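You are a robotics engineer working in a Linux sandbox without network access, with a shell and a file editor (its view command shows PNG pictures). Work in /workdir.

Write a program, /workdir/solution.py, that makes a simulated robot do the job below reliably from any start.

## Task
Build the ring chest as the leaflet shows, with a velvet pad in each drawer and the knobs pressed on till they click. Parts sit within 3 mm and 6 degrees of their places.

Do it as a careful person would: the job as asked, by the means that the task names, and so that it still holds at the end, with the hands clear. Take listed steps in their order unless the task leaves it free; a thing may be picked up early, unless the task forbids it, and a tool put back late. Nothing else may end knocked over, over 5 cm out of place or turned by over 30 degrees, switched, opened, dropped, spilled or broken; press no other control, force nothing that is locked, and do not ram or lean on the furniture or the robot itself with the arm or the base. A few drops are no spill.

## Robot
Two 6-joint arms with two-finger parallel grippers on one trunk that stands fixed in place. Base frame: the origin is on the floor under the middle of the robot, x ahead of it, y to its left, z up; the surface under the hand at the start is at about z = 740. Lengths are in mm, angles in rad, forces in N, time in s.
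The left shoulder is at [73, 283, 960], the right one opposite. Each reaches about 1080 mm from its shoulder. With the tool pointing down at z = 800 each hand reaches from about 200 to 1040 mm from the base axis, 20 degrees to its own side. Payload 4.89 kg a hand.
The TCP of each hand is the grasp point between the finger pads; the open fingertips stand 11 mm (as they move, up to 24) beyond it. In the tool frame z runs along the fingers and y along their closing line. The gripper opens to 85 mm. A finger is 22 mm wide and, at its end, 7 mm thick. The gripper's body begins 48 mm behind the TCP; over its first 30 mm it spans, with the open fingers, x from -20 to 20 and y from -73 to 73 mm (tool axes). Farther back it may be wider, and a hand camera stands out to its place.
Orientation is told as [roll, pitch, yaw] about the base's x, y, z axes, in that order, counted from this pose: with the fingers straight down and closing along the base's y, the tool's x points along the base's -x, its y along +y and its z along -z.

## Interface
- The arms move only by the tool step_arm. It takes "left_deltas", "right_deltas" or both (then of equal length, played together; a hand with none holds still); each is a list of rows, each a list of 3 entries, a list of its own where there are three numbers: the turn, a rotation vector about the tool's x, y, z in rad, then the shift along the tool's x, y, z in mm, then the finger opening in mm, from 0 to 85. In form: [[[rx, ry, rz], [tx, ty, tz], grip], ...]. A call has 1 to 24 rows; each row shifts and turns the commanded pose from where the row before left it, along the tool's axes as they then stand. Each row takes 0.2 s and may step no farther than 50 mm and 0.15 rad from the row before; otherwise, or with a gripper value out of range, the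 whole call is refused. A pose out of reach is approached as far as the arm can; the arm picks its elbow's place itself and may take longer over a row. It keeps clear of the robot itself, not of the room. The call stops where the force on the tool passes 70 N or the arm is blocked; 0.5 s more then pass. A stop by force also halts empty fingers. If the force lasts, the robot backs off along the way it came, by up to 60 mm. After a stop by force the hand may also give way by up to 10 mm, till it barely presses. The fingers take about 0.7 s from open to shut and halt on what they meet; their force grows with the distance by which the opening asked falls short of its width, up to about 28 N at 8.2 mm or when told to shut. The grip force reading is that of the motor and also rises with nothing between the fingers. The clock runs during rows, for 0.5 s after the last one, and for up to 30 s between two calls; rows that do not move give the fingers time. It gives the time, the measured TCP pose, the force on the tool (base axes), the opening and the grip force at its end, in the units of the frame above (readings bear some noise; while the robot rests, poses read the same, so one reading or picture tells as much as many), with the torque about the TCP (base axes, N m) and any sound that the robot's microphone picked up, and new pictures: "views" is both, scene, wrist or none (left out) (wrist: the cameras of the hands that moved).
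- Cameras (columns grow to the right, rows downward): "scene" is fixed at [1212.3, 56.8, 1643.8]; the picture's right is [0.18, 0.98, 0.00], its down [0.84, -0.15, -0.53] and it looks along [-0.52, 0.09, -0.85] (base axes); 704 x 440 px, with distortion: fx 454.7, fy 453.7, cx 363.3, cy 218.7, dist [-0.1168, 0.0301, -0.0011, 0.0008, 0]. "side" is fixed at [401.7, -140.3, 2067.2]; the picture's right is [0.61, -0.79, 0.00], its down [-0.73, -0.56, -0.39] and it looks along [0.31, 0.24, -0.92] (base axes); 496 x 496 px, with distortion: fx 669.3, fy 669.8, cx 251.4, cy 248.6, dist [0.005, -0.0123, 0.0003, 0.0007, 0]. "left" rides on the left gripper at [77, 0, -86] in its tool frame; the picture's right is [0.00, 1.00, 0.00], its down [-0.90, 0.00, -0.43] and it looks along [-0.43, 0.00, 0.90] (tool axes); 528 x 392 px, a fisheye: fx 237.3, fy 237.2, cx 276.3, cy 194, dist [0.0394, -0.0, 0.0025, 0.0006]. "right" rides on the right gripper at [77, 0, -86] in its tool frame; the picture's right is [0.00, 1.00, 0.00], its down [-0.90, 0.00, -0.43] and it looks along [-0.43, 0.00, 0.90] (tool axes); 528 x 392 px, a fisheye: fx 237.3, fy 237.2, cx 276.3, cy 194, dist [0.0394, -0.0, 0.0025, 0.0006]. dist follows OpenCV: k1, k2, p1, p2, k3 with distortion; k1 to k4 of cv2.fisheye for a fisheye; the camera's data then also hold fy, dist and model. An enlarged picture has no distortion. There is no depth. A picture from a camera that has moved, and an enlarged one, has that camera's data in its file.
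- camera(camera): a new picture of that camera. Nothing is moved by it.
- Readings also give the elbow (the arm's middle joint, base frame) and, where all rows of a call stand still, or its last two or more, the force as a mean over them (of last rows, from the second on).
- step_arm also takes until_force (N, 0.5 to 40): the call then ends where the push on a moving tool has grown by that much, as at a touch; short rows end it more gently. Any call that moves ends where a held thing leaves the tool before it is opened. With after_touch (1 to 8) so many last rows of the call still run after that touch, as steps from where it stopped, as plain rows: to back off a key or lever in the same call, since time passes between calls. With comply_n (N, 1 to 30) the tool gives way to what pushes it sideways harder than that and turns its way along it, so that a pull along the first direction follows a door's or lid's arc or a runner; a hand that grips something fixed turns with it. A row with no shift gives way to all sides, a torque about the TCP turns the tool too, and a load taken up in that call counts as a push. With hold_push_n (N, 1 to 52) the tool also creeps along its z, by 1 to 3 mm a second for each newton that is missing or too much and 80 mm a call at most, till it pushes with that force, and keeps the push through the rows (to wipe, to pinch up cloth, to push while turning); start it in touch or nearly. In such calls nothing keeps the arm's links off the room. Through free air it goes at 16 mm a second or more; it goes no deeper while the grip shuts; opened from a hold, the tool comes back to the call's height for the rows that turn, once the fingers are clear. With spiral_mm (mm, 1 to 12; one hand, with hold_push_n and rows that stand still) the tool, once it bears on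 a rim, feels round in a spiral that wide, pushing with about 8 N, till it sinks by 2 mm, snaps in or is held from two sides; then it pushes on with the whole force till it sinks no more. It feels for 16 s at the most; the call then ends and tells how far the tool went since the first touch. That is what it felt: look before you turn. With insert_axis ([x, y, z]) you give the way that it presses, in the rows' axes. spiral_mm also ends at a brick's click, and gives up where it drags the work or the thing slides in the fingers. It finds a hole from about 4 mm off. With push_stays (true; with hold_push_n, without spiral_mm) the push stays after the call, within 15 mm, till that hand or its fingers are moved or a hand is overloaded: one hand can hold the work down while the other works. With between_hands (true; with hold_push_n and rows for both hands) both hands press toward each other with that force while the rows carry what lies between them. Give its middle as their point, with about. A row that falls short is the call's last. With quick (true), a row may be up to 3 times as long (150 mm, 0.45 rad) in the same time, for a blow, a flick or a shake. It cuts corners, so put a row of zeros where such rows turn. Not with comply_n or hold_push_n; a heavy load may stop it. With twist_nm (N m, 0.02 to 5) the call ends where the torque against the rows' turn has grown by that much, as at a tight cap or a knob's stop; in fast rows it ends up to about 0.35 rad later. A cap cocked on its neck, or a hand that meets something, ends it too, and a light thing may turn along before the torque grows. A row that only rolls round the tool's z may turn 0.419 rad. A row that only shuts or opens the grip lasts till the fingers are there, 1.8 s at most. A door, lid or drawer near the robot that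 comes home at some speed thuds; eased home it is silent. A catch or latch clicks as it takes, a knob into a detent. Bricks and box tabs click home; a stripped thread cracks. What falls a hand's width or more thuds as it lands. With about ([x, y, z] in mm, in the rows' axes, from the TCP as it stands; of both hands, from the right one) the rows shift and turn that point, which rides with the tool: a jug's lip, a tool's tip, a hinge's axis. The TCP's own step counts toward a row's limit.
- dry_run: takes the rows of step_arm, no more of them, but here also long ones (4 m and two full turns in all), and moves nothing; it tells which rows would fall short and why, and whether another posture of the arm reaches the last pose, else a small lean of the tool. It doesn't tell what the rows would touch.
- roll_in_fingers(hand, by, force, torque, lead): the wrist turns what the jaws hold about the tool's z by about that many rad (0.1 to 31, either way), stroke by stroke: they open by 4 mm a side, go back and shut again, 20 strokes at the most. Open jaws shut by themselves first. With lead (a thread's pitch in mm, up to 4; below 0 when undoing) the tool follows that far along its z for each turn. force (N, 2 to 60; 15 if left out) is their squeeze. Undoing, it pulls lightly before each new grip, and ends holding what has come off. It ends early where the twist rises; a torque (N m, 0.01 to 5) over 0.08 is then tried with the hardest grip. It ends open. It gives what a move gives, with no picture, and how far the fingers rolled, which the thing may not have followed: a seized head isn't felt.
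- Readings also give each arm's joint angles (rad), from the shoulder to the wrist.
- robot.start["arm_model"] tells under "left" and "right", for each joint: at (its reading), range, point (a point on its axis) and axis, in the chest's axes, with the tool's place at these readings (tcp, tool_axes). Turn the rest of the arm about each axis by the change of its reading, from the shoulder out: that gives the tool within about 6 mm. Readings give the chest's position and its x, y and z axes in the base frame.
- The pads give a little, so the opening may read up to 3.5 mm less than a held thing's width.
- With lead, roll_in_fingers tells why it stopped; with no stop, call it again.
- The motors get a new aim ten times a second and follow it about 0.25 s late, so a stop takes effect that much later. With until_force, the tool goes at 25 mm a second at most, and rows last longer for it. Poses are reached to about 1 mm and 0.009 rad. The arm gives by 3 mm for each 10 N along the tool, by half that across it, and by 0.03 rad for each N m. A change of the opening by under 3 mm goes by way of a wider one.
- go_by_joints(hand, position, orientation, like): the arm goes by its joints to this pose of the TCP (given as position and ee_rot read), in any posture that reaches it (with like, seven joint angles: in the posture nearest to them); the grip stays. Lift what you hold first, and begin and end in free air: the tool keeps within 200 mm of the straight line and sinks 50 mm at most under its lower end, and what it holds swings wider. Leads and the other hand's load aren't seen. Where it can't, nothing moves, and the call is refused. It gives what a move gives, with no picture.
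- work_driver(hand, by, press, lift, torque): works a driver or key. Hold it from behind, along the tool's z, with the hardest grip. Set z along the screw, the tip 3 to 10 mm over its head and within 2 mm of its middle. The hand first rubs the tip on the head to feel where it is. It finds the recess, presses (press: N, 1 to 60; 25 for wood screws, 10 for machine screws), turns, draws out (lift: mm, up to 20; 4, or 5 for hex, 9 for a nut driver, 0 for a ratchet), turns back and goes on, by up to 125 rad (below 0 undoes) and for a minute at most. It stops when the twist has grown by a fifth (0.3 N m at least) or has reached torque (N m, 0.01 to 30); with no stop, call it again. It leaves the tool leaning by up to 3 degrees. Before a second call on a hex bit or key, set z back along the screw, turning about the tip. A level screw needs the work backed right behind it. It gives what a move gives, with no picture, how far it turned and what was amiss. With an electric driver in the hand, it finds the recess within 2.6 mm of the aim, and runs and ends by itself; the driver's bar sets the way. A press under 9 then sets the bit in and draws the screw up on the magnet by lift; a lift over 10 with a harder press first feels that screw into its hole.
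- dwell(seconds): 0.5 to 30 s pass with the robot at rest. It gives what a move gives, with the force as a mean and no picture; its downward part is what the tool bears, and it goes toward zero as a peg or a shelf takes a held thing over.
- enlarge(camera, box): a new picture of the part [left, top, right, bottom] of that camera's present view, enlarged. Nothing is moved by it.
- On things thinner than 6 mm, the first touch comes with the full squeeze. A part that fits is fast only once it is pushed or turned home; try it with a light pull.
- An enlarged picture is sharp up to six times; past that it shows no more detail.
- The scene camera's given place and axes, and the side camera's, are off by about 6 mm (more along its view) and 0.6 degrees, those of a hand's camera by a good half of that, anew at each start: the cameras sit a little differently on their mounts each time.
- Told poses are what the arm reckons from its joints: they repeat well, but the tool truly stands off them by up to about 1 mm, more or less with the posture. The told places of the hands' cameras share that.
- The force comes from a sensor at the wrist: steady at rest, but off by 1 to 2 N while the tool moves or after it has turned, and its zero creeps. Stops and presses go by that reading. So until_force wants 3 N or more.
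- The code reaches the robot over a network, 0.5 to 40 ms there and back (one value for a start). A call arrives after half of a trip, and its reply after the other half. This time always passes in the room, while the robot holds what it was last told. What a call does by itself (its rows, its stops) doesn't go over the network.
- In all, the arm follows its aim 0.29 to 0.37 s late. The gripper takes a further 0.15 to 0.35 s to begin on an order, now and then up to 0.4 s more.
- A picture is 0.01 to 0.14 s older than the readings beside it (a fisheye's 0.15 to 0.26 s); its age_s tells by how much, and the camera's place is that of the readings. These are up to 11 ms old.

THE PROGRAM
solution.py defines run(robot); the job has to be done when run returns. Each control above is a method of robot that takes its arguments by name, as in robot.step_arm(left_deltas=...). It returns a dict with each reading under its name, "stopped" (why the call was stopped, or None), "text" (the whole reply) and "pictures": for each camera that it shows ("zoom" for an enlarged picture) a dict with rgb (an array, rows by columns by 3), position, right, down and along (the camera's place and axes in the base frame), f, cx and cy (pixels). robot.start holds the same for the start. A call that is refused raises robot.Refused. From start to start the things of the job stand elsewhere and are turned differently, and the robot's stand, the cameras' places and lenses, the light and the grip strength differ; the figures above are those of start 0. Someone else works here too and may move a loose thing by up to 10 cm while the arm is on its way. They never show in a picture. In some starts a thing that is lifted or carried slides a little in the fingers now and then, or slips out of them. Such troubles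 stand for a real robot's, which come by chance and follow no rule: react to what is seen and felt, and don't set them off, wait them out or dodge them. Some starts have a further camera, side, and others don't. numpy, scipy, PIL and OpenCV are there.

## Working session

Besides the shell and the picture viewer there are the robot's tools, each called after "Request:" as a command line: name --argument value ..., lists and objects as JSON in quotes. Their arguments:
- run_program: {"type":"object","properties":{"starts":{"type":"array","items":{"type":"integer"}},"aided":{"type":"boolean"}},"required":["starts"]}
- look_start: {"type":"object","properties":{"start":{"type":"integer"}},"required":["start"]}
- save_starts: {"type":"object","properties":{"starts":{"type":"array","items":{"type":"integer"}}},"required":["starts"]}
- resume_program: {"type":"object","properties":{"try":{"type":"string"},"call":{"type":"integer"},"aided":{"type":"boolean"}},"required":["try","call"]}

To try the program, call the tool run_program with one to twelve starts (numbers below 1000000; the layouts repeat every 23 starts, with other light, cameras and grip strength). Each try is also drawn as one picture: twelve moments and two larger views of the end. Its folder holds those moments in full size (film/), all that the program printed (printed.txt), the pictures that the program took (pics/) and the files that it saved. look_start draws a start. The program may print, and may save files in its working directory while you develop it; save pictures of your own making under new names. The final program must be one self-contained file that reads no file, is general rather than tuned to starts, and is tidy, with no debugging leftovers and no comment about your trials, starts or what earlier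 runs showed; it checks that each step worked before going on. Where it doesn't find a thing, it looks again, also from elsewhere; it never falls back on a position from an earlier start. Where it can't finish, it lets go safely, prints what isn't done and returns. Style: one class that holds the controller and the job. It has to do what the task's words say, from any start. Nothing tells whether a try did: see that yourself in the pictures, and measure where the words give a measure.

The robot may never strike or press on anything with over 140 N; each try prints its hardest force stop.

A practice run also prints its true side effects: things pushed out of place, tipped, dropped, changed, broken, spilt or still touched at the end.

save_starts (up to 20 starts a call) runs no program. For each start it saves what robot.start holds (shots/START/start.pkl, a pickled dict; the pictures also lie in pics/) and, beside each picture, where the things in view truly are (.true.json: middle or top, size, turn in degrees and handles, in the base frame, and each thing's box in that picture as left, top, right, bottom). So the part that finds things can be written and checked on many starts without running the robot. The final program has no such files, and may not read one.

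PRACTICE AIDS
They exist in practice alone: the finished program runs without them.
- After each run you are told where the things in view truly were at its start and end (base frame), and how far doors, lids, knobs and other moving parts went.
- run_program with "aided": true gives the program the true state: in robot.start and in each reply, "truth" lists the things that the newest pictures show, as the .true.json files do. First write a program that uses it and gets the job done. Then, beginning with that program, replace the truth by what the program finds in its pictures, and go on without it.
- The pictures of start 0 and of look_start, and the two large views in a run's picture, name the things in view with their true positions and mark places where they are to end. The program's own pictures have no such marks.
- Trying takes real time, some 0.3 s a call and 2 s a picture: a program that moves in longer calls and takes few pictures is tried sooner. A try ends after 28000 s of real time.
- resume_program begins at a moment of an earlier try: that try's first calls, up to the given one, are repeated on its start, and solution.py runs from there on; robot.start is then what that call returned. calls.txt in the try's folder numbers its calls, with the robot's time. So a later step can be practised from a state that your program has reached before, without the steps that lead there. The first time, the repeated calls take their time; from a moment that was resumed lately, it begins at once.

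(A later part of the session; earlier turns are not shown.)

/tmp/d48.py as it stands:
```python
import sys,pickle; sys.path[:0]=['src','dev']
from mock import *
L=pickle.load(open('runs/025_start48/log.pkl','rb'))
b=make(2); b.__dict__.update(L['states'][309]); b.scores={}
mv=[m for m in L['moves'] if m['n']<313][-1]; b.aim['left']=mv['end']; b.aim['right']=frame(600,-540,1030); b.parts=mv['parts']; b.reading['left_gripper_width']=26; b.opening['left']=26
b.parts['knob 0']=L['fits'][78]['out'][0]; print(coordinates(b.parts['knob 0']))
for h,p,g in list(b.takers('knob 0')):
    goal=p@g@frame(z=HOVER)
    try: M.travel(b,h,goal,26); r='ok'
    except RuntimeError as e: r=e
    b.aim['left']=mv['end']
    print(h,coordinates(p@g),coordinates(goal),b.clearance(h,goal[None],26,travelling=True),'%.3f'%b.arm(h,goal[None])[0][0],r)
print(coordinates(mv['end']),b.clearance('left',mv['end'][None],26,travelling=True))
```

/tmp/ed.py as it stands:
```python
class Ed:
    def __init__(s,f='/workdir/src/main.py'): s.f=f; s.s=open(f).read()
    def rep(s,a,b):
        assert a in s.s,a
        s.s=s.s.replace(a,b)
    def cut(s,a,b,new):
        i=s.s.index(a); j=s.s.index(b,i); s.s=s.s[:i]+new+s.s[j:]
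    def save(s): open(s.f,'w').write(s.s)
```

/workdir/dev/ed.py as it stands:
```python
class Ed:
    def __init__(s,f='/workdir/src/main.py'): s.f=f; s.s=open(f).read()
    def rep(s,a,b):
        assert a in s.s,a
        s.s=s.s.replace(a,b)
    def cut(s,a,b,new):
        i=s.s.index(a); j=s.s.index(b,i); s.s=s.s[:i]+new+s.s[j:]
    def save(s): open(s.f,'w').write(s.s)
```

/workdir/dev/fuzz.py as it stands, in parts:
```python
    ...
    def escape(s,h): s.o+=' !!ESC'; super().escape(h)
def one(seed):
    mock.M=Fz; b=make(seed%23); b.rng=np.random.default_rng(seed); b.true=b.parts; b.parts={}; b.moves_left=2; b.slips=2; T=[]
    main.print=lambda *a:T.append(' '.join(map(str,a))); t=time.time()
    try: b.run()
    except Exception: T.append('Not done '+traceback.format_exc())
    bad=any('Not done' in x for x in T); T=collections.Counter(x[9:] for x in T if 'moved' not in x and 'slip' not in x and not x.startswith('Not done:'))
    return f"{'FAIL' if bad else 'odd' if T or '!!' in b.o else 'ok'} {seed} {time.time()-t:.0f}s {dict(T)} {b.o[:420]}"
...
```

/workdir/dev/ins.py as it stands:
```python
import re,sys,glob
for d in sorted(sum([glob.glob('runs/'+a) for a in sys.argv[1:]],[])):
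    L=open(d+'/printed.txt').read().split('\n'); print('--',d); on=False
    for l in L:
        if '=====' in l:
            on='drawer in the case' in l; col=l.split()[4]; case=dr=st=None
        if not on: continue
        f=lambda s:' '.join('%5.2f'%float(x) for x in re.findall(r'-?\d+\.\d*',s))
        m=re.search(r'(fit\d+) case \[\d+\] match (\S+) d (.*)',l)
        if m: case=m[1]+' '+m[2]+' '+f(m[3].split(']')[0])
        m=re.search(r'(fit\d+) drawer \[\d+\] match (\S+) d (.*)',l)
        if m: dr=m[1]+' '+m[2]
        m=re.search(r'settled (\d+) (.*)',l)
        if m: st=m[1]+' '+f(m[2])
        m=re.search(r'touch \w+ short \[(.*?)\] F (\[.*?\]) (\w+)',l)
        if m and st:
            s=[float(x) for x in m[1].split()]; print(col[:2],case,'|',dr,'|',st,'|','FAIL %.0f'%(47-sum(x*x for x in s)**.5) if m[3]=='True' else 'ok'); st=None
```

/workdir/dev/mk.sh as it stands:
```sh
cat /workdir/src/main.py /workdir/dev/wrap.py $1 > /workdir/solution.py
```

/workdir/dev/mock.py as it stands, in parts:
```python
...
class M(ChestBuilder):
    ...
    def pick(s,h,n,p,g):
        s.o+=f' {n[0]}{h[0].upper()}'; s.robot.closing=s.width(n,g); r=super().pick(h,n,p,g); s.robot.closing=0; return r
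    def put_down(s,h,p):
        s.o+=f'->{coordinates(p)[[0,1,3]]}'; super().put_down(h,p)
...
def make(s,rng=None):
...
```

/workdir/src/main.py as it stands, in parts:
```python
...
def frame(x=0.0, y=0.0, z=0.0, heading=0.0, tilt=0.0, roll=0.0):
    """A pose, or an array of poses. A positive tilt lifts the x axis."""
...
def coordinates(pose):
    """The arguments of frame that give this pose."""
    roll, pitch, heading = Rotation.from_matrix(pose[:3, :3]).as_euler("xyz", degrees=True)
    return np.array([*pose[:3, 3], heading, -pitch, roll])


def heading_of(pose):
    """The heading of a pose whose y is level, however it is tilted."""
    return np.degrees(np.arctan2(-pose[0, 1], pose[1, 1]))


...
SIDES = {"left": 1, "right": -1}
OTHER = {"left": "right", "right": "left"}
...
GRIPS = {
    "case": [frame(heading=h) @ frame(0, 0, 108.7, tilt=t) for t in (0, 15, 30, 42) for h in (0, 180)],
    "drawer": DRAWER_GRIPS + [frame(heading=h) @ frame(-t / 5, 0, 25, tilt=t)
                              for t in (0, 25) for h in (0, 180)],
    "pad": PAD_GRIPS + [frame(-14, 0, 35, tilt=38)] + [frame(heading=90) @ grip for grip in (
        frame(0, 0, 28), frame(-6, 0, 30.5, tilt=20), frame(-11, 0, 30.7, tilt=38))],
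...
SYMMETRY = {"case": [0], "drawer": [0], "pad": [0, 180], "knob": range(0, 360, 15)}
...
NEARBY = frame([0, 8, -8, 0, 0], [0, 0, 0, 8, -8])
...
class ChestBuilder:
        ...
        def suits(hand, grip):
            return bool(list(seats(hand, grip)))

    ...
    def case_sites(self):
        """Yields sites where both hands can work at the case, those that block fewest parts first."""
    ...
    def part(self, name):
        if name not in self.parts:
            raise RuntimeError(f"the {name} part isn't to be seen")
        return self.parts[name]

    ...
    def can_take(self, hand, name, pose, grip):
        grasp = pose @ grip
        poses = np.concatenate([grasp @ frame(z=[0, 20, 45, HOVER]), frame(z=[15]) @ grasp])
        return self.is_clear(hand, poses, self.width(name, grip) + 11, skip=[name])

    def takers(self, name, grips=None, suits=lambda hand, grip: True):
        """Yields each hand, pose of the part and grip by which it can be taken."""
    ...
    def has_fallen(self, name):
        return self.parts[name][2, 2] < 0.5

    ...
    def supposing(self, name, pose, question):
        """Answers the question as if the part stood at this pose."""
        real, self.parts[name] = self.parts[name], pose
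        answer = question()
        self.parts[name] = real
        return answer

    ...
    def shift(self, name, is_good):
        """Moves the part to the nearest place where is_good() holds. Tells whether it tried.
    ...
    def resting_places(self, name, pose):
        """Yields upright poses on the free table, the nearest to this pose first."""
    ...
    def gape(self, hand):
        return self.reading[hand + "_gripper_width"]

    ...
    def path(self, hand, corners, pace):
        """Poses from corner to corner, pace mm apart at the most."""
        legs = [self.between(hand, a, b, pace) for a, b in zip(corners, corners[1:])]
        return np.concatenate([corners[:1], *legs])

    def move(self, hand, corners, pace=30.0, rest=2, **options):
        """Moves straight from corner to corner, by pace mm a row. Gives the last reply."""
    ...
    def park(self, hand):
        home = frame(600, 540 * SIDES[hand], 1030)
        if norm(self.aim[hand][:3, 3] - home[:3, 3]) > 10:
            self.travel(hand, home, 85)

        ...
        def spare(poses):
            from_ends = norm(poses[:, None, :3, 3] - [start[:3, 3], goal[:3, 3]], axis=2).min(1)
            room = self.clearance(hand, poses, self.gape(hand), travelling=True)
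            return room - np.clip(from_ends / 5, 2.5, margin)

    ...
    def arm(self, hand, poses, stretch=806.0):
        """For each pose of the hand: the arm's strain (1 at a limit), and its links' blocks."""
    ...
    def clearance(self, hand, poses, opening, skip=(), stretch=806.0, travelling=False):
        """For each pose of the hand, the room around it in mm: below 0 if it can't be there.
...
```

```bash
cd /workdir && cat > /tmp/e.py <<'E'
import sys; sys.path.insert(0,'dev')
from ed import Ed
e=Ed()
e.cut("# A fallen knob's poses over the place","# Turns about a part's own z",'''# A fallen knob's poses over the place of its head.
LYING = frame(z=7.5, tilt=90) @ frame(z=-10.5)
UPTURNED = frame(z=15.55, tilt=180)
# The ways to right it: how it rests and how it is to rest next, each with the fingertips' pose.
RIGHTING = [(LYING, frame(0, 0, 4.3, 0, 12), frame(), frame(-5.7, 0, 12.3, 0, -64)),
            (LYING, frame(0, 0, 4.3, 180, 12), LYING, frame(0, 0, 5.3, 180, 12)),
            (UPTURNED, frame(-7, 0, 11.5, 0, -60), LYING, frame(6.5, 0, 7.5, 180, 30))]
''')
e.rep('''def lowered(colour, force):''','''def grip_from(rest, tips):
    """The grip on a knob that rests so, with the fingertips at this pose."""
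    return inv(rest) @ tips @ frame(z=24)


def lowered(colour, force):''')
e.cut('''    def takers(self''','''    def has_fallen''','''    def takers(self, name, grips=None, suits=lambda hand, grip: True):
        """Yields each hand, pose of the part and grip by which it can be taken."""
        kind, pose = self.kind(name), self.part(name)
        poses = pose @ frame(heading=SYMMETRY[kind] if abs(pose[2, 2]) > 0.5 else [0])
        if grips is None and self.has_fallen(name):
            grips = [grip_from(*way[:2]) for way in self.rightings(name)]
        for grip, hand in itertools.product(grips or GRIPS[kind], SIDES):
            if suits(hand, grip):
                strain = self.arm(hand, poses @ grip)[0]
                for turned in poses[np.argsort(strain)[:(strain < 1).sum()]]:
                    if self.can_take(hand, name, turned, grip):
                        yield hand, turned, grip

    def rightings(self, name):
        return [way for way in RIGHTING if abs(way[0][2, 2] - self.parts[name][2, 2]) < 0.5]

''')
e.cut('''    def shift(self''','''    def resting_places''','''    def shift(self, name, is_good):
        """Moves the part to the nearest place where is_good() holds. Tells whether it tried."""
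        if self.has_fallen(name):
            return self.right_knob(name)
        ways = {}
        for hand, pose, grip in self.takers(name):
            ways.setdefault((hand, grip.tobytes()), (hand, pose, grip))
        ways = list(ways.values())
        if not ways:
            return False
        for spot in self.case_sites() if name == "case" else self.resting_places(name, ways[0][1]):
            way = next((way for way in ways if self.can_take(way[0], name, spot, way[2])), None)
            if way and all(self.supposing(name, near, is_good) for near in NEARBY @ spot):
                hand, pose, grip = way
                if self.pick(hand, name, pose, grip):
                    self.put_down(hand, spot)
                    self.park(OTHER[self.worker])
                return True
        return False

    def right_knob(self, name):
        """Brings a fallen knob a step nearer to standing. Tells whether it tried."""
        for rest, tips, next_rest, next_tips in self.rightings(name):
            leave = grip_from(next_rest, next_tips)
            onward = grip_from(*RIGHTING[0][:2]) if next_rest is LYING else leave
            for hand, pose, grip in self.takers(name, [grip_from(rest, tips)]):
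                for spot in self.resting_places(name, pose):
                    if all(self.can_take(hand, name, spot @ next_rest, each) for each in (leave, onward)):
                        if self.pick(hand, name, pose, grip):
                            self.held[hand] = name, inv(leave)
                            self.put_down(hand, spot @ next_rest)
                            self.park(OTHER[self.worker])
                        return True
        return False

''')
e.save()
E
python3 /tmp/e.py; sed -i 's/^def one(seed):/import warnings; warnings.simplefilter("ignore")\ndef one(seed):/' dev/fuzz.py; OMP_NUM_THREADS=1 python3 dev/fuzz.py '(33,63,70,30,8,10,22,24,35,45)' | cut -c1-400
cat > /tmp/d.py <<'E'
import sys; sys.path[:0]=['src','dev']
from mock import *
b=make(60%23); b.worker='left'
b.parts['case']=c=frame(927,267,740,-116)
print([(h,coordinates(p@g)) for h,p,g in b.takers('case')])
for g in GRIPS['case']: print(coordinates(c@g),100*b.arm('left',c@g@frame(z=[0,70]))[0],b.clearance('left',c@g@frame(z=[0,70]),85,skip=['case']))
t=time.time(); print([coordinates(s)[[0,1,3]] for s in b.case_sites()][:12],time.time()-t)
E
python3 /tmp/d.py
```

```text
ok 33 23s {}  p7L gL p5L cL p3R->[ 710. -240.  128.] p3L pL [mv pink [985. 369.]] pL k0L [slip [824. -64.] -1] k0L k0R->[863. -40.   0.] k9L [slip [776. -54.] 0] k9L k9R [mv knob 9 [748.   7.]] k0L k9L k8L k0L k9L k0L->[770.  60.  60.] k0L k9L k9R->[680.  30. 113.] k9L
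ok 63 19s {}  p3L [mv pad 3 [ 690. -162.]] p3L cR->[840. -60. -45.] gL [mv green [900. 215.]] gL p5R cL p7L pL k0L k9L [slip [892. 107.] 0] k9L k8L [slip [932. 164.] -1] k9L k8L k9L->[892. 130.   0.] k9L->[860. 180.  78.] k9L k8L k8L->[923. 190.   0.] k8L->[860. 180.  76.] k8L
FAIL 70 19s {'there is no clear way for the left hand': 19}  p5L cL->[780. 100. -15.] gL p7L cL p3L [mv pad 3 [ 804. -195.]] p3L [mv pad 3 [ 747. -261.]] p3R->[ 740. -270.  -22.] p3L pL k8L k9L [slip [792. -52.] -1] k0L k9L k9L->[795. -69.   0.] k9L->[770. 210.  60.] [slip [885.   6.] 0] !!ESC !!ESC !!ESC !!ESC !!ESC !!ESC !!ESC !!ESC !!ESC !!ESC
ok 30 20s {}  p3L cL->[840. 140. -75.] gL p7L cL p5L pL k8L [mv knob 8 [981. 363.]] k9L k8L [slip [826. 212.] 0] cL->[800. 120. -45.] k8L k0L k8L k8L->[830. 210.  72.] [slip [843. 231.] -1] k8L k8L->[853. 247.   0.] k8L->[800. 300.  90.] k8L
ok 8 16s {}  p7L cL->[800. 140. -45.] gL p5L cL p3L pL k0L k8L k9L [slip [710. -15.] -1] k9L k9L->[700.  -3.   0.] k9L->[680. 270.  60.] k9L
ok 10 21s {}  p7L [mv pad 7 [857. -47.]] p7R gL p5L [mv pad 5 [ 694. -259.]] p5L cL p3R->[ 710. -240.  -53.] p3L pL k0L k9L [slip [742. -65.] -1] k9L k9L->[730. -33.   0.] k8L k9L k9L->[740. -30.  60.] k9L
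ok 22 16s {}  p7L cL->[840. 160. -75.] gL p3L cL p5R->[ 800. -180.   82.] p5L pL [mv pink [800. 526.]] pL k8L k0L [slip [774. 281.] 0] k0L k0L->[740. 330.  58.] [slip [764. 273.] -1] k0L [mv knob 10 [722. 228.]] k0L k0L->[715. 249.   0.] k0L->[710. 240.  60.] k0L k9R->[ 920. -120. -135.] k9L
ok 24 18s {}  p5L cL->[900.  40. -60.] gL p7L [slip [763. -27.] 1] p7L cL [mv cream [768. 495.]] cL p3L pL k9L k8L [slip [847. 134.] -1] k8L k8L->[791. 175.   0.] k0L [mv knob 10 [771.  -4.]] k0L k8L k8L->[800. 180.  74.] k8L
ok 35 16s {}  p3L cL->[840. 160. -75.] gL p7L cL p5R->[ 710. -240.   82.] p5L pL k8L [mv knob 8 [797.  -5.]] k8L k9L [mv knob 9 [934. -32.]] k9L k0L [slip [719.  76.] -1] k0L k0L->[705.  99.   0.] [slip [722.  49.] 0] k0L k0L->[680. 150.  60.] k0L
ok 45 18s {}  p7L cL->[840. 160. -75.] gL p3L cL p5R->[ 800. -180.   82.] p5L [mv pad 5 [ 767. -175.]] p5L pL k8L [mv knob 8 [730. 123.]] k8L k0L k9R->[ 920. -150. -121.] k9L [slip [772. 198.] 1] k9L->[740. 210. 150.] [slip [700. 191.] -1] k9L k9L->[707. 190.   0.] k9L->[710. 210.  61.] k9L
[('left', array([ 927.,  267.,  849., -116.,   -0.,    0.])), ('left', array([927., 267., 849.,  64.,  -0.,   0.])), ('left', array([927., 267., 849.,  64.,  15.,   0.])), ('left', array([927., 267., 849.,  64.,  30.,   0.])), ('left', array([927., 267., 849.,  64.,  42.,   0.]))]
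[ 927.  267.  849. -116.   -0.    0.] [97. 99.] [20. 20.]
[927. 267. 849.  64.  -0.   0.] [97. 99.] [20. 20.]
[ 927.  267.  849. -116.   15.    0.] [ 99. 102.] [20. -1.]
[927. 267. 849.  64.  15.   0.] [95. 96.] [20. 20.]
[ 927.  267.  849. -116.   30.    0.] [102. 106.] [-1. -1.]
[927. 267. 849.  64.  30.   0.] [93. 94.] [20. 20.]
[ 927.  267.  849. -116.   42.    0.] [105. 109.] [-1. -1.]
[927. 267. 849.  64.  42.   0.] [92. 92.] [20. 20.]
[array([900.,  40., -60.]), array([900.,  20., -60.]), array([920.,   0., -60.]), array([900.,   0., -60.]), array([880.,   0., -75.]), array([920., -20., -60.]), array([940., -20., -60.]), array([900., -20., -60.]), array([900., -20., -75.]), array([880., -20., -75.]), array([920., -40., -60.]), array([940., -40., -60.])] 9.48449444770813
```

```bash
cd /workdir && cat > /tmp/d.py <<'E'
import sys; sys.path[:0]=['src','dev']
from fuzz import *
class G(Fz):
    def escape(s,h):
        a=s.aim[h]; print(h,coordinates(a),s.gape(h),s.held,100*s.arm(h,a[None])[0],s.clearance(h,frame(z=[0,5,10,20,40,60,100])@a,s.gape(h),travelling=True),s.clearance(h,frame(z=[0,5,10,20,40,60,100])@a,85,travelling=True),{n:coordinates(p)[[0,1,3,4]] for n,p in s.parts.items()})
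        raise KeyboardInterrupt
import fuzz
fuzz.Fz=G
for seed in eval(sys.argv[1]):
    try: one(seed)
    except KeyboardInterrupt: pass
E
OMP_NUM_THREADS=1 python3 /tmp/d.py '[70]'
```

```text
left [ 861.   21.  829. -120.   12.    0.] 85.0 {} [99.] [ 5.  5.  5.  5. 12. -1. -1.] [ 5.  5.  5.  5. 12. -1. -1.] {'case': array([780., 100., -15.,  -0.])}
```

```bash
cd /workdir && cat > /tmp/e.py <<'E'
import sys; sys.path.insert(0,'dev')
from ed import Ed
e=Ed()
e.cut('''        if hand not in self.held:
            for height in (930, 1030):''','''    def low_route''','''        if hand not in self.held:
            yield [*self.way_out(hand, start, spare), *self.way_out(hand, goal, spare)[::-1], goal]

    def way_out(self, hand, pose, spare):
        """Corners from this pose, by a step aside, to an upright pose high over the table's front."""
        for step in itertools.product((0, -80, 80), (0, -80, 80), (60, 20, 130)):
            aside = frame(*step) @ pose
            corners = [aside, aside, frame(650, aside[1, 3], 1000, heading_of(pose))]
            if spare(self.path(hand, [pose, *corners], 10)[1:]).min() >= 0:
                return corners
        return []

''')
e.rep('''        back = self.aim[hand] @ frame(z=50)
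        self.move(hand, [back, frame(z=max(930 - back[2, 3], 0)) @ back], pace=5, until_force=10)
''','''        back = self.aim[hand] @ frame(z=50)
        high = frame(z=max(950 - back[2, 3], 0)) @ back
        self.move(hand, [back, high, frame(650 - high[0, 3]) @ high], pace=5, until_force=10)
        self.aim[hand] = self.pose(hand)
''')
e.save()
E
python3 /tmp/e.py; OMP_NUM_THREADS=1 python3 dev/fuzz.py '(70,48)' | cut -c1-400; python3 /tmp/d48.py | cut -c50-; sh dev/mk.sh; cp src/main.py dev/main_031.py; (OMP_NUM_THREADS=1 python3 dev/fuzz.py 'range(140,330)' > /tmp/fz.txt 2>&1 &)
```

```text
ok 70 21s {}  p5L cL->[780. 100. -15.] gL p7L cL p3L [mv pad 3 [ 804. -195.]] p3L [mv pad 3 [ 747. -261.]] p3R->[ 740. -270.  -22.] p3L pL k8L k9L [slip [792. -52.] -1] k0L k9L k9L->[795. -69.   0.] k9L->[770. 210.  60.] [slip [885.   6.] 0] k9L cL->[780. 140. -45.] k9L->[832.  10.   0.] k9L->[ 710.   60. -100.] k9L
ok 48 17s {}  p3L cL->[800. -80. -30.] gL p7L [slip [894. 101.] 1] p7L cL p5R->[ 710. -240.  102.] [slip [ 720. -234.] 1] p5L [mv pad 5 [ 688. -184.]] p5L pL k0L k8L k9R [mv knob 9 [ 980. -186.]] k9R->[ 980.  -90. -136.] k9L

  -58.  798. -165.  -60.   -0.] [20.] 0.883 ok
98. 120. -60.  -0.] [20.] 0.902 ok
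98. 105. -60.  -0.] [20.] 0.960 ok
  -76.  798. -150.  -60.   -0.] [20.] 0.974 ok
98.  60. -60.   0.] [20.] 0.960 ok
798. 150. -60.  -0.] [-28.] 0.946 there is no clear way for the right hand
798. 165. -60.  -0.] [-7.] 0.915 there is no clear way for the right hand
```

Request:
run_program --starts '[41,44,52,53,54,55,56,57,58,59,60,61]'

```text
start 41: the program ran to its end; ended at 1016 s after 416 calls; force stops 0; side effects: none; picture: runs/031_start41/film.png
truly, at the start (base frame, mm): ring chest case middle [862.0, 108.0, 796.0], turned 29.0 degrees; ring drawer middle [694.0, 319.0, 755.0], turned -106.0 degrees; velvet ring pad middle [715.0, 227.0, 751.0], turned -73.0 degrees; ring drawer middle [700.0, 427.0, 755.0], turned -58.0 degrees; velvet ring pad middle [719.0, 60.0, 751.0], turned 114.0 degrees; ring drawer middle [936.0, 337.0, 755.0], turned -89.0 degrees; velvet ring pad middle [849.0, -116.0, 751.0], turned 147.0 degrees; brass drawer knob middle [881.0, -28.0, 748.0], turned 60.0 degrees; brass drawer knob middle [649.0, -137.0, 748.0], turned 142.0 degrees; brass drawer knob middle [934.0, -137.0, 748.0], turned -111.0 degrees
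truly, at the end (base frame, mm): ring chest case middle [867.0, 95.0, 796.0], turned -151.0 degrees; ring drawer middle [863.0, 101.0, 761.0], turned -151.0 degrees; velvet ring pad middle [865.0, 99.0, 760.0], turned -151.0 degrees; ring drawer middle [863.0, 101.0, 795.0], turned -150.0 degrees; velvet ring pad middle [865.0, 100.0, 794.0], turned 29.0 degrees; ring drawer middle [863.0, 101.0, 830.0], turned -151.0 degrees; velvet ring pad middle [864.0, 98.0, 829.0], turned -150.0 degrees; brass drawer knob middle [842.0, 140.0, 761.0], turned -151.0 degrees; brass drawer knob middle [841.0, 140.0, 830.0], turned -151.0 degrees; brass drawer knob middle [841.0, 140.0, 795.0], turned 30.0 degrees
                                                                                                                                                                                                                                                                                                                                                                                                                                                                                                                                                                                                                                                                                                                                                                                                                                                                                                                                                                                                                                                                                                                                                                                                                                                                                                                                                                                                                                                                                                                                                                                                                                                                                                                                                        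                                                                                                                                                                                                                                                                                                                                                                                                                                                                                                                                                                                                                                                                                                                                                                                                                            
END 3 3 3 1840

start 44: the program ran to its end; ended at 993 s after 397 calls; force stops 0; side effects: none; picture: runs/031_start44/film.png
truly, at the start (base frame, mm): ring chest case middle [826.0, 63.0, 796.0], turned 12.0 degrees; ring drawer middle [870.0, 199.0, 755.0], turned -99.0 degrees; velvet ring pad middle [901.0, -195.0, 751.0], turned -109.0 degrees; ring drawer middle [729.0, 338.0, 755.0], turned -103.0 degrees; velvet ring pad middle [679.0, 166.0, 751.0], turned -173.0 degrees; ring drawer middle [875.0, 357.0, 755.0], turned -91.0 degrees; velvet ring pad middle [834.0, -75.0, 751.0], turned 55.0 degrees; brass drawer knob middle [920.0, 282.0, 748.0], turned 154.0 degrees; brass drawer knob middle [1015.0, 178.0, 748.0], turned 83.0 degrees; brass drawer knob middle [667.0, -5.0, 748.0], turned 104.0 degrees
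truly, at the end (base frame, mm): ring chest case middle [829.0, 57.0, 796.0], turned -123.0 degrees; ring drawer middle [823.0, 61.0, 761.0], turned -123.0 degrees; velvet ring pad middle [825.0, 59.0, 829.0], turned -123.0 degrees; ring drawer middle [823.0, 60.0, 795.0], turned -123.0 degrees; velvet ring pad middle [825.0, 59.0, 760.0], turned -123.0 degrees; ring drawer middle [823.0, 60.0, 830.0], turned -123.0 degrees; velvet ring pad middle [825.0, 59.0, 794.0], turned 57.0 degrees; brass drawer knob middle [786.0, 85.0, 830.0], turned 57.0 degrees; brass drawer knob middle [786.0, 85.0, 795.0], turned -123.0 degrees; brass drawer knob middle [786.0, 85.0, 761.0], turned -125.0 degrees
                                                                                                                                                                                                                                                                                                                                                                                                                                                                                                                                                                                                                                                                                                                                                                                                                                                                                                                                                                                                                                                                                                                                                                                                                                                                                                                                                                                                                                                                                                                                                                                                                                                                                                                                                               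                                                                                                                                                                                                                                                                                                                                                                                                                                                                                                                                                                                                                                                                                                                                                                                                                     
END 3 3 3 1844

start 52: the program ran to its end; ended at 1037 s after 412 calls; force stops 0; side effects: none; picture: runs/031_start52/film.png
truly, at the start (base frame, mm): ring chest case middle [923.0, 65.0, 796.0], turned -107.0 degrees; ring drawer middle [716.0, 213.0, 755.0], turned -85.0 degrees; velvet ring pad middle [739.0, -22.0, 751.0], turned 57.0 degrees; ring drawer middle [906.0, 442.0, 755.0], turned -83.0 degrees; velvet ring pad middle [898.0, -140.0, 751.0], turned 108.0 degrees; ring drawer middle [926.0, 245.0, 755.0], turned -115.0 degrees; velvet ring pad middle [816.0, -256.0, 751.0], turned 167.0 degrees; brass drawer knob middle [815.0, -102.0, 748.0], turned 134.0 degrees; brass drawer knob middle [860.0, -24.0, 748.0], turned 105.0 degrees; brass drawer knob middle [826.0, -38.0, 748.0], turned -175.0 degrees
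truly, at the end (base frame, mm): ring chest case middle [902.0, 57.0, 796.0], turned -151.0 degrees; ring drawer middle [899.0, 63.0, 761.0], turned -151.0 degrees; velvet ring pad middle [900.0, 61.0, 760.0], turned 29.0 degrees; ring drawer middle [899.0, 63.0, 795.0], turned -151.0 degrees; velvet ring pad middle [900.0, 61.0, 794.0], turned 29.0 degrees; ring drawer middle [899.0, 63.0, 830.0], turned -151.0 degrees; velvet ring pad middle [900.0, 60.0, 829.0], turned -151.0 degrees; brass drawer knob middle [877.0, 102.0, 830.0], turned 29.0 degrees; brass drawer knob middle [878.0, 102.0, 761.0], turned -151.0 degrees; brass drawer knob middle [877.0, 102.0, 795.0], turned 29.0 degrees
                                                                                                                                                                                                                                                                                                                                                                                                                                                                                                                                                                                                                                                                                                                                                                                                                                                                                                                                                                                                                                                                                                                                                                                                                                                                                                                                                                                                                                                                                                                                                                                                                                                                                                                                                                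                                                                                                                                                                                                                                                                                                                                                                                                                                                                                                                                                                                                                                                                                                                                                                                                                    
END 3 3 3 1823

start 53: the program ran to its end; ended at 1017 s after 422 calls; force stops 0; side effects: none; picture: runs/031_start53/film.png
truly, at the start (base frame, mm): ring chest case middle [855.0, 250.0, 796.0], turned 87.0 degrees; ring drawer middle [692.0, 293.0, 755.0], turned -97.0 degrees; velvet ring pad middle [890.0, 79.0, 751.0], turned 65.0 degrees; ring drawer middle [766.0, 399.0, 755.0], turned -101.0 degrees; velvet ring pad middle [827.0, -27.0, 751.0], turned 16.0 degrees; ring drawer middle [980.0, 433.0, 755.0], turned -117.0 degrees; velvet ring pad middle [690.0, 131.0, 751.0], turned 130.0 degrees; brass drawer knob middle [971.0, 281.0, 748.0], turned -154.0 degrees; brass drawer knob middle [754.0, -70.0, 748.0], turned 106.0 degrees; brass drawer knob middle [851.0, -167.0, 748.0], turned 51.0 degrees
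truly, at the end (base frame, mm): ring chest case middle [764.0, 56.0, 796.0], turned -150.0 degrees; ring drawer middle [761.0, 63.0, 761.0], turned -150.0 degrees; velvet ring pad middle [763.0, 60.0, 794.0], turned 30.0 degrees; ring drawer middle [762.0, 63.0, 795.0], turned -150.0 degrees; velvet ring pad middle [764.0, 60.0, 829.0], turned -150.0 degrees; ring drawer middle [761.0, 63.0, 830.0], turned -150.0 degrees; velvet ring pad middle [763.0, 60.0, 760.0], turned 30.0 degrees; brass drawer knob middle [739.0, 101.0, 830.0], turned 30.0 degrees; brass drawer knob middle [739.0, 101.0, 761.0], turned -150.0 degrees; brass drawer knob middle [740.0, 101.0, 795.0], turned -150.0 degrees
                                                                                                                                                                                                                                                                                                                                                                                                                                                                                                                                                                                                                                                                                                                                                                                                                                                                                                                                                                                                                                                                                                                                                                                                                                                                                                                                                                                                                                                                                                                                                                                                                                                                                                                                                              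                                                                                                                                                                                                                                                                                                                                                                                                                                                                                                                                                                                                                                                                                                                                                                                                                      
END 3 3 3 1836

start 54: the program ran to its end; ended at 1099 s after 454 calls; force stops 0; side effects: none; picture: runs/031_start54/film.png
truly, at the start (base frame, mm): ring chest case middle [790.0, 179.0, 796.0], turned -117.0 degrees; ring drawer middle [728.0, 328.0, 755.0], turned -96.0 degrees; velvet ring pad middle [702.0, -166.0, 751.0], turned -12.0 degrees; ring drawer middle [701.0, 441.0, 755.0], turned -70.0 degrees; velvet ring pad middle [850.0, -167.0, 751.0], turned -95.0 degrees; ring drawer middle [941.0, 288.0, 755.0], turned -98.0 degrees; velvet ring pad middle [887.0, 32.0, 751.0], turned -76.0 degrees; brass drawer knob middle [878.0, 221.0, 748.0], turned 27.0 degrees; brass drawer knob middle [632.0, -45.0, 748.0], turned 92.0 degrees; brass drawer knob middle [903.0, 163.0, 748.0], turned 83.0 degrees
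truly, at the end (base frame, mm): ring chest case middle [788.0, 135.0, 796.0], turned -135.0 degrees; ring drawer middle [783.0, 140.0, 761.0], turned -135.0 degrees; velvet ring pad middle [785.0, 138.0, 794.0], turned -135.0 degrees; ring drawer middle [783.0, 140.0, 795.0], turned -135.0 degrees; velvet ring pad middle [785.0, 139.0, 829.0], turned -136.0 degrees; ring drawer middle [783.0, 140.0, 830.0], turned -135.0 degrees; velvet ring pad middle [786.0, 139.0, 760.0], turned -136.0 degrees; brass drawer knob middle [753.0, 172.0, 795.0], turned -135.0 degrees; brass drawer knob middle [752.0, 172.0, 830.0], turned -136.0 degrees; brass drawer knob middle [752.0, 172.0, 761.0], turned -135.0 degrees
                                                                                                                                                                                                                                                                                                                                                                                                                                                                                                                                                                                                                                                                                                                                                                                                                                                                                                                                                                                                                                                                                                                                                                                                                                                                                                                                                                                                                                                                                                                                                                                                                                                                                                                                                 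                                                                                                                                                                                                                                                                                                                                                                                                                                                                                                                                                                                                                                                                                                                                                                                                                                   
END 3 3 3 1925

start 55: the program ran to its end; ended at 1069 s after 438 calls; force stops 0; side effects: none; picture: runs/031_start55/film.png
truly, at the start (base frame, mm): ring chest case middle [832.0, 144.0, 796.0], turned -67.0 degrees; ring drawer middle [689.0, 171.0, 755.0], turned -97.0 degrees; velvet ring pad middle [693.0, -34.0, 751.0], turned -29.0 degrees; ring drawer middle [778.0, 414.0, 755.0], turned -114.0 degrees; velvet ring pad middle [822.0, -124.0, 751.0], turned 60.0 degrees; ring drawer middle [891.0, 274.0, 755.0], turned -92.0 degrees; velvet ring pad middle [791.0, -40.0, 751.0], turned -86.0 degrees; brass drawer knob middle [832.0, 23.0, 748.0], turned -138.0 degrees; brass drawer knob middle [738.0, 87.0, 748.0], turned -73.0 degrees; brass drawer knob middle [816.0, -248.0, 748.0], turned -17.0 degrees
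truly, at the end (base frame, mm): ring chest case middle [906.0, 54.0, 796.0], turned -152.0 degrees; ring drawer middle [904.0, 60.0, 761.0], turned -152.0 degrees; velvet ring pad middle [905.0, 57.0, 760.0], turned -152.0 degrees; ring drawer middle [902.0, 59.0, 795.0], turned -152.0 degrees; velvet ring pad middle [904.0, 57.0, 829.0], turned 29.0 degrees; ring drawer middle [903.0, 60.0, 830.0], turned -152.0 degrees; velvet ring pad middle [904.0, 57.0, 794.0], turned -152.0 degrees; brass drawer knob middle [883.0, 99.0, 761.0], turned 28.0 degrees; brass drawer knob middle [882.0, 98.0, 795.0], turned 28.0 degrees; brass drawer knob middle [883.0, 99.0, 830.0], turned -152.0 degrees
                                                                                                                                                                                                                                                                                                                                                                                                                                                                                                                                                                                                                                                                                                                                                                                                                                                                                                                                                                                                                                                                                                                                                                                                                                                                                                                                                                                                                                                                                                                                                                                                                                                                                                                                                                 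                                                                                                                                                                                                                                                                                                                                                                                                                                                                                                                                                                                                                                                                                                                                                                                                                   
END 3 3 3 2009

start 56: the program ran to its end; ended at 1369 s after 566 calls; force stops 0; side effects: none; picture: runs/031_start56/film.png
truly, at the start (base frame, mm): ring chest case middle [809.0, -191.0, 796.0], turned -163.0 degrees; ring drawer middle [682.0, 114.0, 755.0], turned -100.0 degrees; velvet ring pad middle [921.0, -252.0, 751.0], turned 173.0 degrees; ring drawer middle [817.0, 365.0, 755.0], turned -98.0 degrees; velvet ring pad middle [671.0, -227.0, 751.0], turned -75.0 degrees; ring drawer middle [942.0, 279.0, 755.0], turned -94.0 degrees; velvet ring pad middle [898.0, -32.0, 751.0], turned 86.0 degrees; brass drawer knob middle [756.0, 141.0, 748.0], turned 132.0 degrees; brass drawer knob middle [761.0, -39.0, 748.0], turned 54.0 degrees; brass drawer knob middle [932.0, -102.0, 748.0], turned -174.0 degrees
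truly, at the end (base frame, mm): ring chest case middle [803.0, -181.0, 796.0], turned -120.0 degrees; ring drawer middle [797.0, -177.0, 761.0], turned -120.0 degrees; velvet ring pad middle [798.0, -179.0, 829.0], turned 60.0 degrees; ring drawer middle [796.0, -177.0, 795.0], turned -120.0 degrees; velvet ring pad middle [799.0, -179.0, 794.0], turned -120.0 degrees; ring drawer middle [795.0, -177.0, 830.0], turned -120.0 degrees; velvet ring pad middle [800.0, -178.0, 760.0], turned 60.0 degrees; brass drawer knob middle [758.0, -155.0, 795.0], turned 60.0 degrees; brass drawer knob middle [759.0, -154.0, 761.0], turned -120.0 degrees; brass drawer knob middle [757.0, -155.0, 830.0], turned 60.0 degrees
                                                                                                                                                                                                                                                                                                                                                                                                                                                                                                                                                                                                                                                                                                                                                                                                                                                                                                                                                                                                                                                                                                                                                                                                                                                                                                                                                                                                                                                                                                                                                                                                                                                                                                                                               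                                                                                                                                                                                                                                                                                                                                                                                                                                                                                                                                                                                                                                                                                                                                                                                                                                     
END 3 3 3 2461

start 57: the program ran to its end; ended at 1002 s after 403 calls; force stops 0; side effects: none; picture: runs/031_start57/film.png
truly, at the start (base frame, mm): ring chest case middle [897.0, 23.0, 796.0], turned 49.0 degrees; ring drawer middle [683.0, 300.0, 755.0], turned -121.0 degrees; velvet ring pad middle [903.0, 185.0, 751.0], turned -39.0 degrees; ring drawer middle [698.0, 415.0, 755.0], turned -87.0 degrees; velvet ring pad middle [930.0, -155.0, 751.0], turned -149.0 degrees; ring drawer middle [878.0, 379.0, 755.0], turned -83.0 degrees; velvet ring pad middle [809.0, -113.0, 751.0], turned 179.0 degrees; brass drawer knob middle [771.0, 96.0, 748.0], turned -69.0 degrees; brass drawer knob middle [770.0, 12.0, 748.0], turned -118.0 degrees; brass drawer knob middle [734.0, -77.0, 748.0], turned 89.0 degrees
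truly, at the end (base frame, mm): ring chest case middle [883.0, -3.0, 796.0], turned -165.0 degrees; ring drawer middle [881.0, 3.0, 761.0], turned -165.0 degrees; velvet ring pad middle [881.0, 0.0, 760.0], turned -164.0 degrees; ring drawer middle [881.0, 3.0, 795.0], turned -165.0 degrees; velvet ring pad middle [882.0, 1.0, 829.0], turned -164.0 degrees; ring drawer middle [880.0, 4.0, 830.0], turned -164.0 degrees; velvet ring pad middle [882.0, 0.0, 794.0], turned -165.0 degrees; brass drawer knob middle [869.0, 46.0, 795.0], turned 15.0 degrees; brass drawer knob middle [869.0, 46.0, 761.0], turned 15.0 degrees; brass drawer knob middle [868.0, 46.0, 830.0], turned -164.0 degrees
                                                                                                                                                                                                                                                                                                                                                                                                                                                                                                                                                                                                                                                                                                                                                                                                                                                                                                                                                                                                                                                                                                                                                                                                                                                                                                                                                                                                                                                                                                                                                                                                                                                                                                                                                                     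                                                                                                                                                                                                                                                                                                                                                                                                                                                                                                                                                                                                                                                                                                                                                                                                               
END 3 3 3 1831

start 58: the program ran to its end; ended at 1017 s after 405 calls; force stops 0; side effects: none; picture: runs/031_start58/film.png
truly, at the start (base frame, mm): ring chest case middle [850.0, 226.0, 796.0], turned 1.0 degrees; ring drawer middle [676.0, 277.0, 755.0], turned -122.0 degrees; velvet ring pad middle [875.0, 15.0, 751.0], turned -95.0 degrees; ring drawer middle [699.0, 379.0, 755.0], turned -101.0 degrees; velvet ring pad middle [699.0, -248.0, 751.0], turned -53.0 degrees; ring drawer middle [973.0, 345.0, 755.0], turned -122.0 degrees; velvet ring pad middle [718.0, -135.0, 751.0], turned 72.0 degrees; brass drawer knob middle [772.0, 45.0, 748.0], turned -66.0 degrees; brass drawer knob middle [892.0, -109.0, 748.0], turned 168.0 degrees; brass drawer knob middle [873.0, -201.0, 748.0], turned 123.0 degrees
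truly, at the end (base frame, mm): ring chest case middle [843.0, 156.0, 796.0], turned -165.0 degrees; ring drawer middle [842.0, 163.0, 761.0], turned -165.0 degrees; velvet ring pad middle [843.0, 160.0, 760.0], turned -165.0 degrees; ring drawer middle [842.0, 163.0, 795.0], turned -165.0 degrees; velvet ring pad middle [842.0, 161.0, 829.0], turned 16.0 degrees; ring drawer middle [842.0, 163.0, 830.0], turned -165.0 degrees; velvet ring pad middle [843.0, 160.0, 794.0], turned 15.0 degrees; brass drawer knob middle [830.0, 206.0, 761.0], turned 15.0 degrees; brass drawer knob middle [830.0, 206.0, 795.0], turned -165.0 degrees; brass drawer knob middle [830.0, 206.0, 830.0], turned -165.0 degrees
                                                                                                                                                                                                                                                                                                                                                                                                                                                                                                                                                                                                                                                                                                                                                                                                                                                                                                                                                                                                                                                                                                                                                                                                                                                                                                                                                                                                                                                                                                                                                                                                                                                                                                                                                       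                                                                                                                                                                                                                                                                                                                                                                                                                                                                                                                                                                                                                                                                                                                                                                                                                             
END 3 3 3 1879

start 59: the program ran to its end; ended at 1026 s after 409 calls; force stops 0; side effects: none; picture: runs/031_start59/film.png
truly, at the start (base frame, mm): ring chest case middle [808.0, 36.0, 796.0], turned -26.0 degrees; ring drawer middle [842.0, 220.0, 755.0], turned -88.0 degrees; velvet ring pad middle [945.0, -208.0, 751.0], turned -59.0 degrees; ring drawer middle [858.0, 434.0, 755.0], turned -75.0 degrees; velvet ring pad middle [949.0, -38.0, 751.0], turned -73.0 degrees; ring drawer middle [761.0, 325.0, 755.0], turned -54.0 degrees; velvet ring pad middle [694.0, -210.0, 751.0], turned 102.0 degrees; brass drawer knob middle [748.0, 193.0, 748.0], turned -62.0 degrees; brass drawer knob middle [745.0, -105.0, 748.0], turned 89.0 degrees; brass drawer knob middle [862.0, -78.0, 748.0], turned 143.0 degrees
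truly, at the end (base frame, mm): ring chest case middle [807.0, 37.0, 796.0], turned -121.0 degrees; ring drawer middle [801.0, 40.0, 761.0], turned -121.0 degrees; velvet ring pad middle [804.0, 39.0, 829.0], turned 59.0 degrees; ring drawer middle [801.0, 40.0, 795.0], turned -121.0 degrees; velvet ring pad middle [803.0, 38.0, 794.0], turned -120.0 degrees; ring drawer middle [801.0, 41.0, 830.0], turned -120.0 degrees; velvet ring pad middle [804.0, 39.0, 760.0], turned 59.0 degrees; brass drawer knob middle [763.0, 63.0, 830.0], turned 60.0 degrees; brass drawer knob middle [763.0, 63.0, 795.0], turned -121.0 degrees; brass drawer knob middle [763.0, 63.0, 761.0], turned -121.0 degrees
                                                                                                                                                                                                                                                                                                                                                                                                                                                                                                                                                                                                                                                                                                                                                                                                                                                                                                                                                                                                                                                                                                                                                                                                                                                                                                                                                                                                                                                                                                                                                                                                                                                                                                                                                                 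                                                                                                                                                                                                                                                                                                                                                                                                                                                                                                                                                                                                                                                                                                                                                                                                                   
END 3 3 3 1816

start 60: the program ran to its end; ended at 945 s after 388 calls; force stops 0; side effects: none; picture: runs/031_start60/film.png
truly, at the start (base frame, mm): ring chest case middle [920.0, 308.0, 796.0], turned 160.0 degrees; ring drawer middle [678.0, 339.0, 755.0], turned -96.0 degrees; velvet ring pad middle [929.0, 179.0, 751.0], turned -141.0 degrees; ring drawer middle [759.0, 506.0, 755.0], turned -101.0 degrees; velvet ring pad middle [737.0, -169.0, 751.0], turned -143.0 degrees; ring drawer middle [940.0, 428.0, 755.0], turned -80.0 degrees; velvet ring pad middle [736.0, 121.0, 751.0], turned -94.0 degrees; brass drawer knob middle [860.0, 226.0, 748.0], turned -47.0 degrees; brass drawer knob middle [781.0, 245.0, 748.0], turned 166.0 degrees; brass drawer knob middle [745.0, -2.0, 748.0], turned -23.0 degrees
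truly, at the end (base frame, mm): ring chest case middle [785.0, 137.0, 796.0], turned -135.0 degrees; ring drawer middle [780.0, 142.0, 761.0], turned -135.0 degrees; velvet ring pad middle [782.0, 140.0, 794.0], turned -135.0 degrees; ring drawer middle [781.0, 142.0, 795.0], turned -135.0 degrees; velvet ring pad middle [782.0, 140.0, 829.0], turned -135.0 degrees; ring drawer middle [780.0, 142.0, 830.0], turned -135.0 degrees; velvet ring pad middle [782.0, 140.0, 760.0], turned -135.0 degrees; brass drawer knob middle [750.0, 174.0, 795.0], turned -135.0 degrees; brass drawer knob middle [749.0, 174.0, 761.0], turned 45.0 degrees; brass drawer knob middle [749.0, 173.0, 830.0], turned 45.0 degrees
                                                                                                                                                                                                                                                                                                                                                                                                                                                                                                                                                                                                                                                                                                                                                                                                                                                                                                                                                                                                                                                                                                                                                                                                                                                                                                                                                                                                                                                                                                                                                                                                                                                                                                                                                     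                                                                                                                                                                                                                                                                                                                                                                                                                                                                                                                                                                                                                                                                                                                                                                                                                               
END 3 3 3 1778

start 61: the program ran to its end; ended at 1068 s after 421 calls; force stops 0; side effects: none; picture: runs/031_start61/film.png
truly, at the start (base frame, mm): ring chest case middle [877.0, 71.0, 796.0], turned 99.0 degrees; ring drawer middle [751.0, 133.0, 755.0], turned -59.0 degrees; velvet ring pad middle [711.0, -127.0, 751.0], turned 15.0 degrees; ring drawer middle [749.0, 320.0, 755.0], turned -85.0 degrees; velvet ring pad middle [757.0, -14.0, 751.0], turned -16.0 degrees; ring drawer middle [897.0, 193.0, 755.0], turned -87.0 degrees; velvet ring pad middle [670.0, -342.0, 751.0], turned 56.0 degrees; brass drawer knob middle [808.0, -82.0, 748.0], turned -54.0 degrees; brass drawer knob middle [858.0, -72.0, 748.0], turned 165.0 degrees; brass drawer knob middle [972.0, -94.0, 748.0], turned 24.0 degrees
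truly, at the end (base frame, mm): ring chest case middle [808.0, -3.0, 796.0], turned -106.0 degrees; ring drawer middle [801.0, -1.0, 761.0], turned -106.0 degrees; velvet ring pad middle [803.0, -3.0, 794.0], turned 74.0 degrees; ring drawer middle [801.0, -1.0, 795.0], turned -106.0 degrees; velvet ring pad middle [803.0, -2.0, 760.0], turned -105.0 degrees; ring drawer middle [801.0, -1.0, 830.0], turned -106.0 degrees; velvet ring pad middle [803.0, -2.0, 829.0], turned 74.0 degrees; brass drawer knob middle [758.0, 11.0, 761.0], turned 74.0 degrees; brass drawer knob middle [758.0, 11.0, 795.0], turned -106.0 degrees; brass drawer knob middle [758.0, 11.0, 830.0], turned -106.0 degrees
                                                                                                                                                                                                                                                                                                                                                                                                                                                                                                                                                                                                                                                                                                                                                                                                                                                                                                                                                                                                                                                                                                                                                                                                                                                                                                                                                                                                                                                                                                                                                                                                                                                                                                                                                                 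                                                                                                                                                                                                                                                                                                                                                                                                                                                                                                                                                                                                                                                                                                                                                                                                                   
END 3 3 3 1837
```

```bash
cd /workdir; ls runs/031_start56; for s in 41 44 52 53 54 55 56 57 58 59 60 61; do echo "== $s"; grep -E "Trouble|Not done|heard|Traceback" runs/031_start$s/printed.txt | grep -v "snap\|Not done" | cut -c1-170 | uniq -c; done; python3 dev/ins.py '031*' | grep -c ok;  python3 dev/ins.py '031*' | grep FAIL; cut -d' ' -f1 /tmp/fz.txt | sort | uniq -c; grep -v ^ok /tmp/fz.txt | cut -c1-380 | head -12
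```

```text
calls.txt
film
film.png
log.pkl
pics
printed.txt
solution.py
== 41
== 44
== 52
== 53
      1 Trouble: the pad 0 isn't where it was seen
== 54
      1 Trouble: the green drawer meets something on its way in
== 55
      1 Trouble: the pad 2 isn't where it was seen
== 56
      1 Trouble: the green drawer meets something on its way in
      1 Trouble: the knob 1 isn't where it was seen
== 57
== 58
== 59
== 60
== 61
36
pi fit61 0.94  0.31  0.30  0.42 | fit62 0.88 | 3  0.35 -0.14  0.27 -0.15 -0.05  0.18 | FAIL 35
gr fit21 1.00  0.17  0.64 -0.11 | fit22 0.77 | 5 -0.25 -0.05  0.14 -0.01  0.00  0.04 | FAIL 5
gr fit24 1.00  1.56  0.26 -0.20 | fit25 0.75 | 1 -0.29  0.16  0.04  0.12 -0.22  0.15 | FAIL 4
gr fit27 1.00 -0.09  0.21 -0.19 | fit28 0.76 | 1  0.38  0.31 -0.02  0.02 -0.11  0.01 | FAIL 4
gr fit30 1.00  0.26 -0.20 -0.01 | fit31 0.75 | 3  0.45  0.24  0.00  0.22  0.11  0.18 | FAIL 6
gr fit33 1.00 -0.16  0.13 -0.23 | fit34 0.77 | 2 -0.20  0.03 -0.14  0.02 -0.19  0.05 | FAIL 4
gr fit36 1.00  0.10  0.17 -0.08 | fit37 0.74 | 1 -0.01 -0.16  0.06  0.13 -0.31  0.08 | FAIL 5
gr fit24 1.00 -0.48  0.36  0.01 | fit25 0.80 | 3  0.14  0.08 -0.04 -0.19 -0.00  0.18 | FAIL 5
gr fit27 1.00  0.34  0.16 -0.15 | fit28 0.78 | 3 -0.40 -0.07  0.35 -0.07 -0.06 -0.02 | FAIL 4
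gr fit30 1.00  0.80  0.07 -0.48 | fit31 0.79 | 4 -0.16  0.16 -0.14  0.29 -0.01  0.10 | FAIL 4
gr fit33 1.00 -0.23  0.21 -0.32 | fit34 0.79 | 2  0.04 -0.26  0.25 -0.06 -0.11  0.11 | FAIL 32
gr fit36 1.00 -0.18 -0.24 -0.28 | fit37 0.78 | 5 -0.07  0.40 -0.12  0.30 -0.00 -0.09 | FAIL 6
gr fit20 1.00 -0.04 -0.11 -0.06 | fit21 0.85 | 4  0.05  0.17 -0.13 -0.07  0.13 -0.38 | FAIL 5
gr fit23 0.99  1.44  0.09  0.09 | fit24 0.86 | 2 -0.38  0.02  0.16 -0.23 -0.17 -0.14 | FAIL 4
gr fit26 1.00 -0.00  0.11  0.06 | fit27 0.83 | 2  0.57  0.05  0.15 -0.07  0.12 -0.07 | FAIL 4
gr fit29 1.00 -0.34  0.11 -0.80 | fit30 0.86 | 3  0.12 -0.24 -0.23 -0.22 -0.01 -0.14 | FAIL 5
gr fit32 1.00  1.55  0.79  0.16 | fit33 0.83 | 7 -0.75 -0.03  0.10  0.13  0.22  0.19 | FAIL 9
gr fit35 0.98  1.56  1.65 -0.02 | fit36 0.85 | 5  0.48  0.00  0.13 -0.08  0.33  0.12 | FAIL 2
gr fit41 1.00 -0.16  0.10  0.04 | fit42 0.76 | 3 -0.13  0.12  0.18 -0.16  0.13  0.11 | FAIL 4
cr fit37 1.00  0.54  0.37 -0.50 | fit38 0.80 | 5  0.11  0.11  0.35 -0.04 -0.01  0.01 | FAIL 4
pi fit55 0.96  0.12  0.03 -0.25 | fit56 0.79 | 3 -0.05 -0.04 -0.08  0.00  0.22 -0.00 | FAIL 34
pi fit55 0.96 -0.83 -0.42  0.19 | fit56 0.75 | 2 -0.24 -0.21 -0.10 -0.12 -0.05 -0.06 | FAIL 5
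      1 FAIL
      3 odd
    186 ok
odd 207 52s {'there is no room for the next move': 1}  p5L cL->[740. 120. -60.] gL p3L cL p7R->[920. -90. -46.] p7L pL k0L k9L [slip [862.  91.] 0] k9L k8L k9L k9L [mv knob 9 [911.  35.]] k9L k9L [mv knob 9 [879.  72.]] k9L k9L->[890. 180.  79.] k9L
FAIL 211 8s {'there is no room for the next move': 19}  p3L cL->[800. 140. -45.] gL->[920. 390.  36.] gL [mv green [1018.  405.]]
odd 241 154s {'there is no room for the next move': 1}  p3L cR [mv case [909. -36.]] cR->[880.   0. -75.] gL [mv green [671. 463.]] gL p7L cL p5R->[ 860. -150.  122.] [slip [ 876. -156.] 1] p5L [slip [ 797. -108.] 1] p5L pL k9L k8L k0L
odd 313 35s {'there is no room for the next move': 1}  p3L [mv pad 3 [908. 153.]] p3L cL->[900.  60. -75.] gL p7L cL p5L pL k0L k8L [mv knob 8 [778. 174.]] k8L k9L [slip [806. 153.] 1] k9L
```

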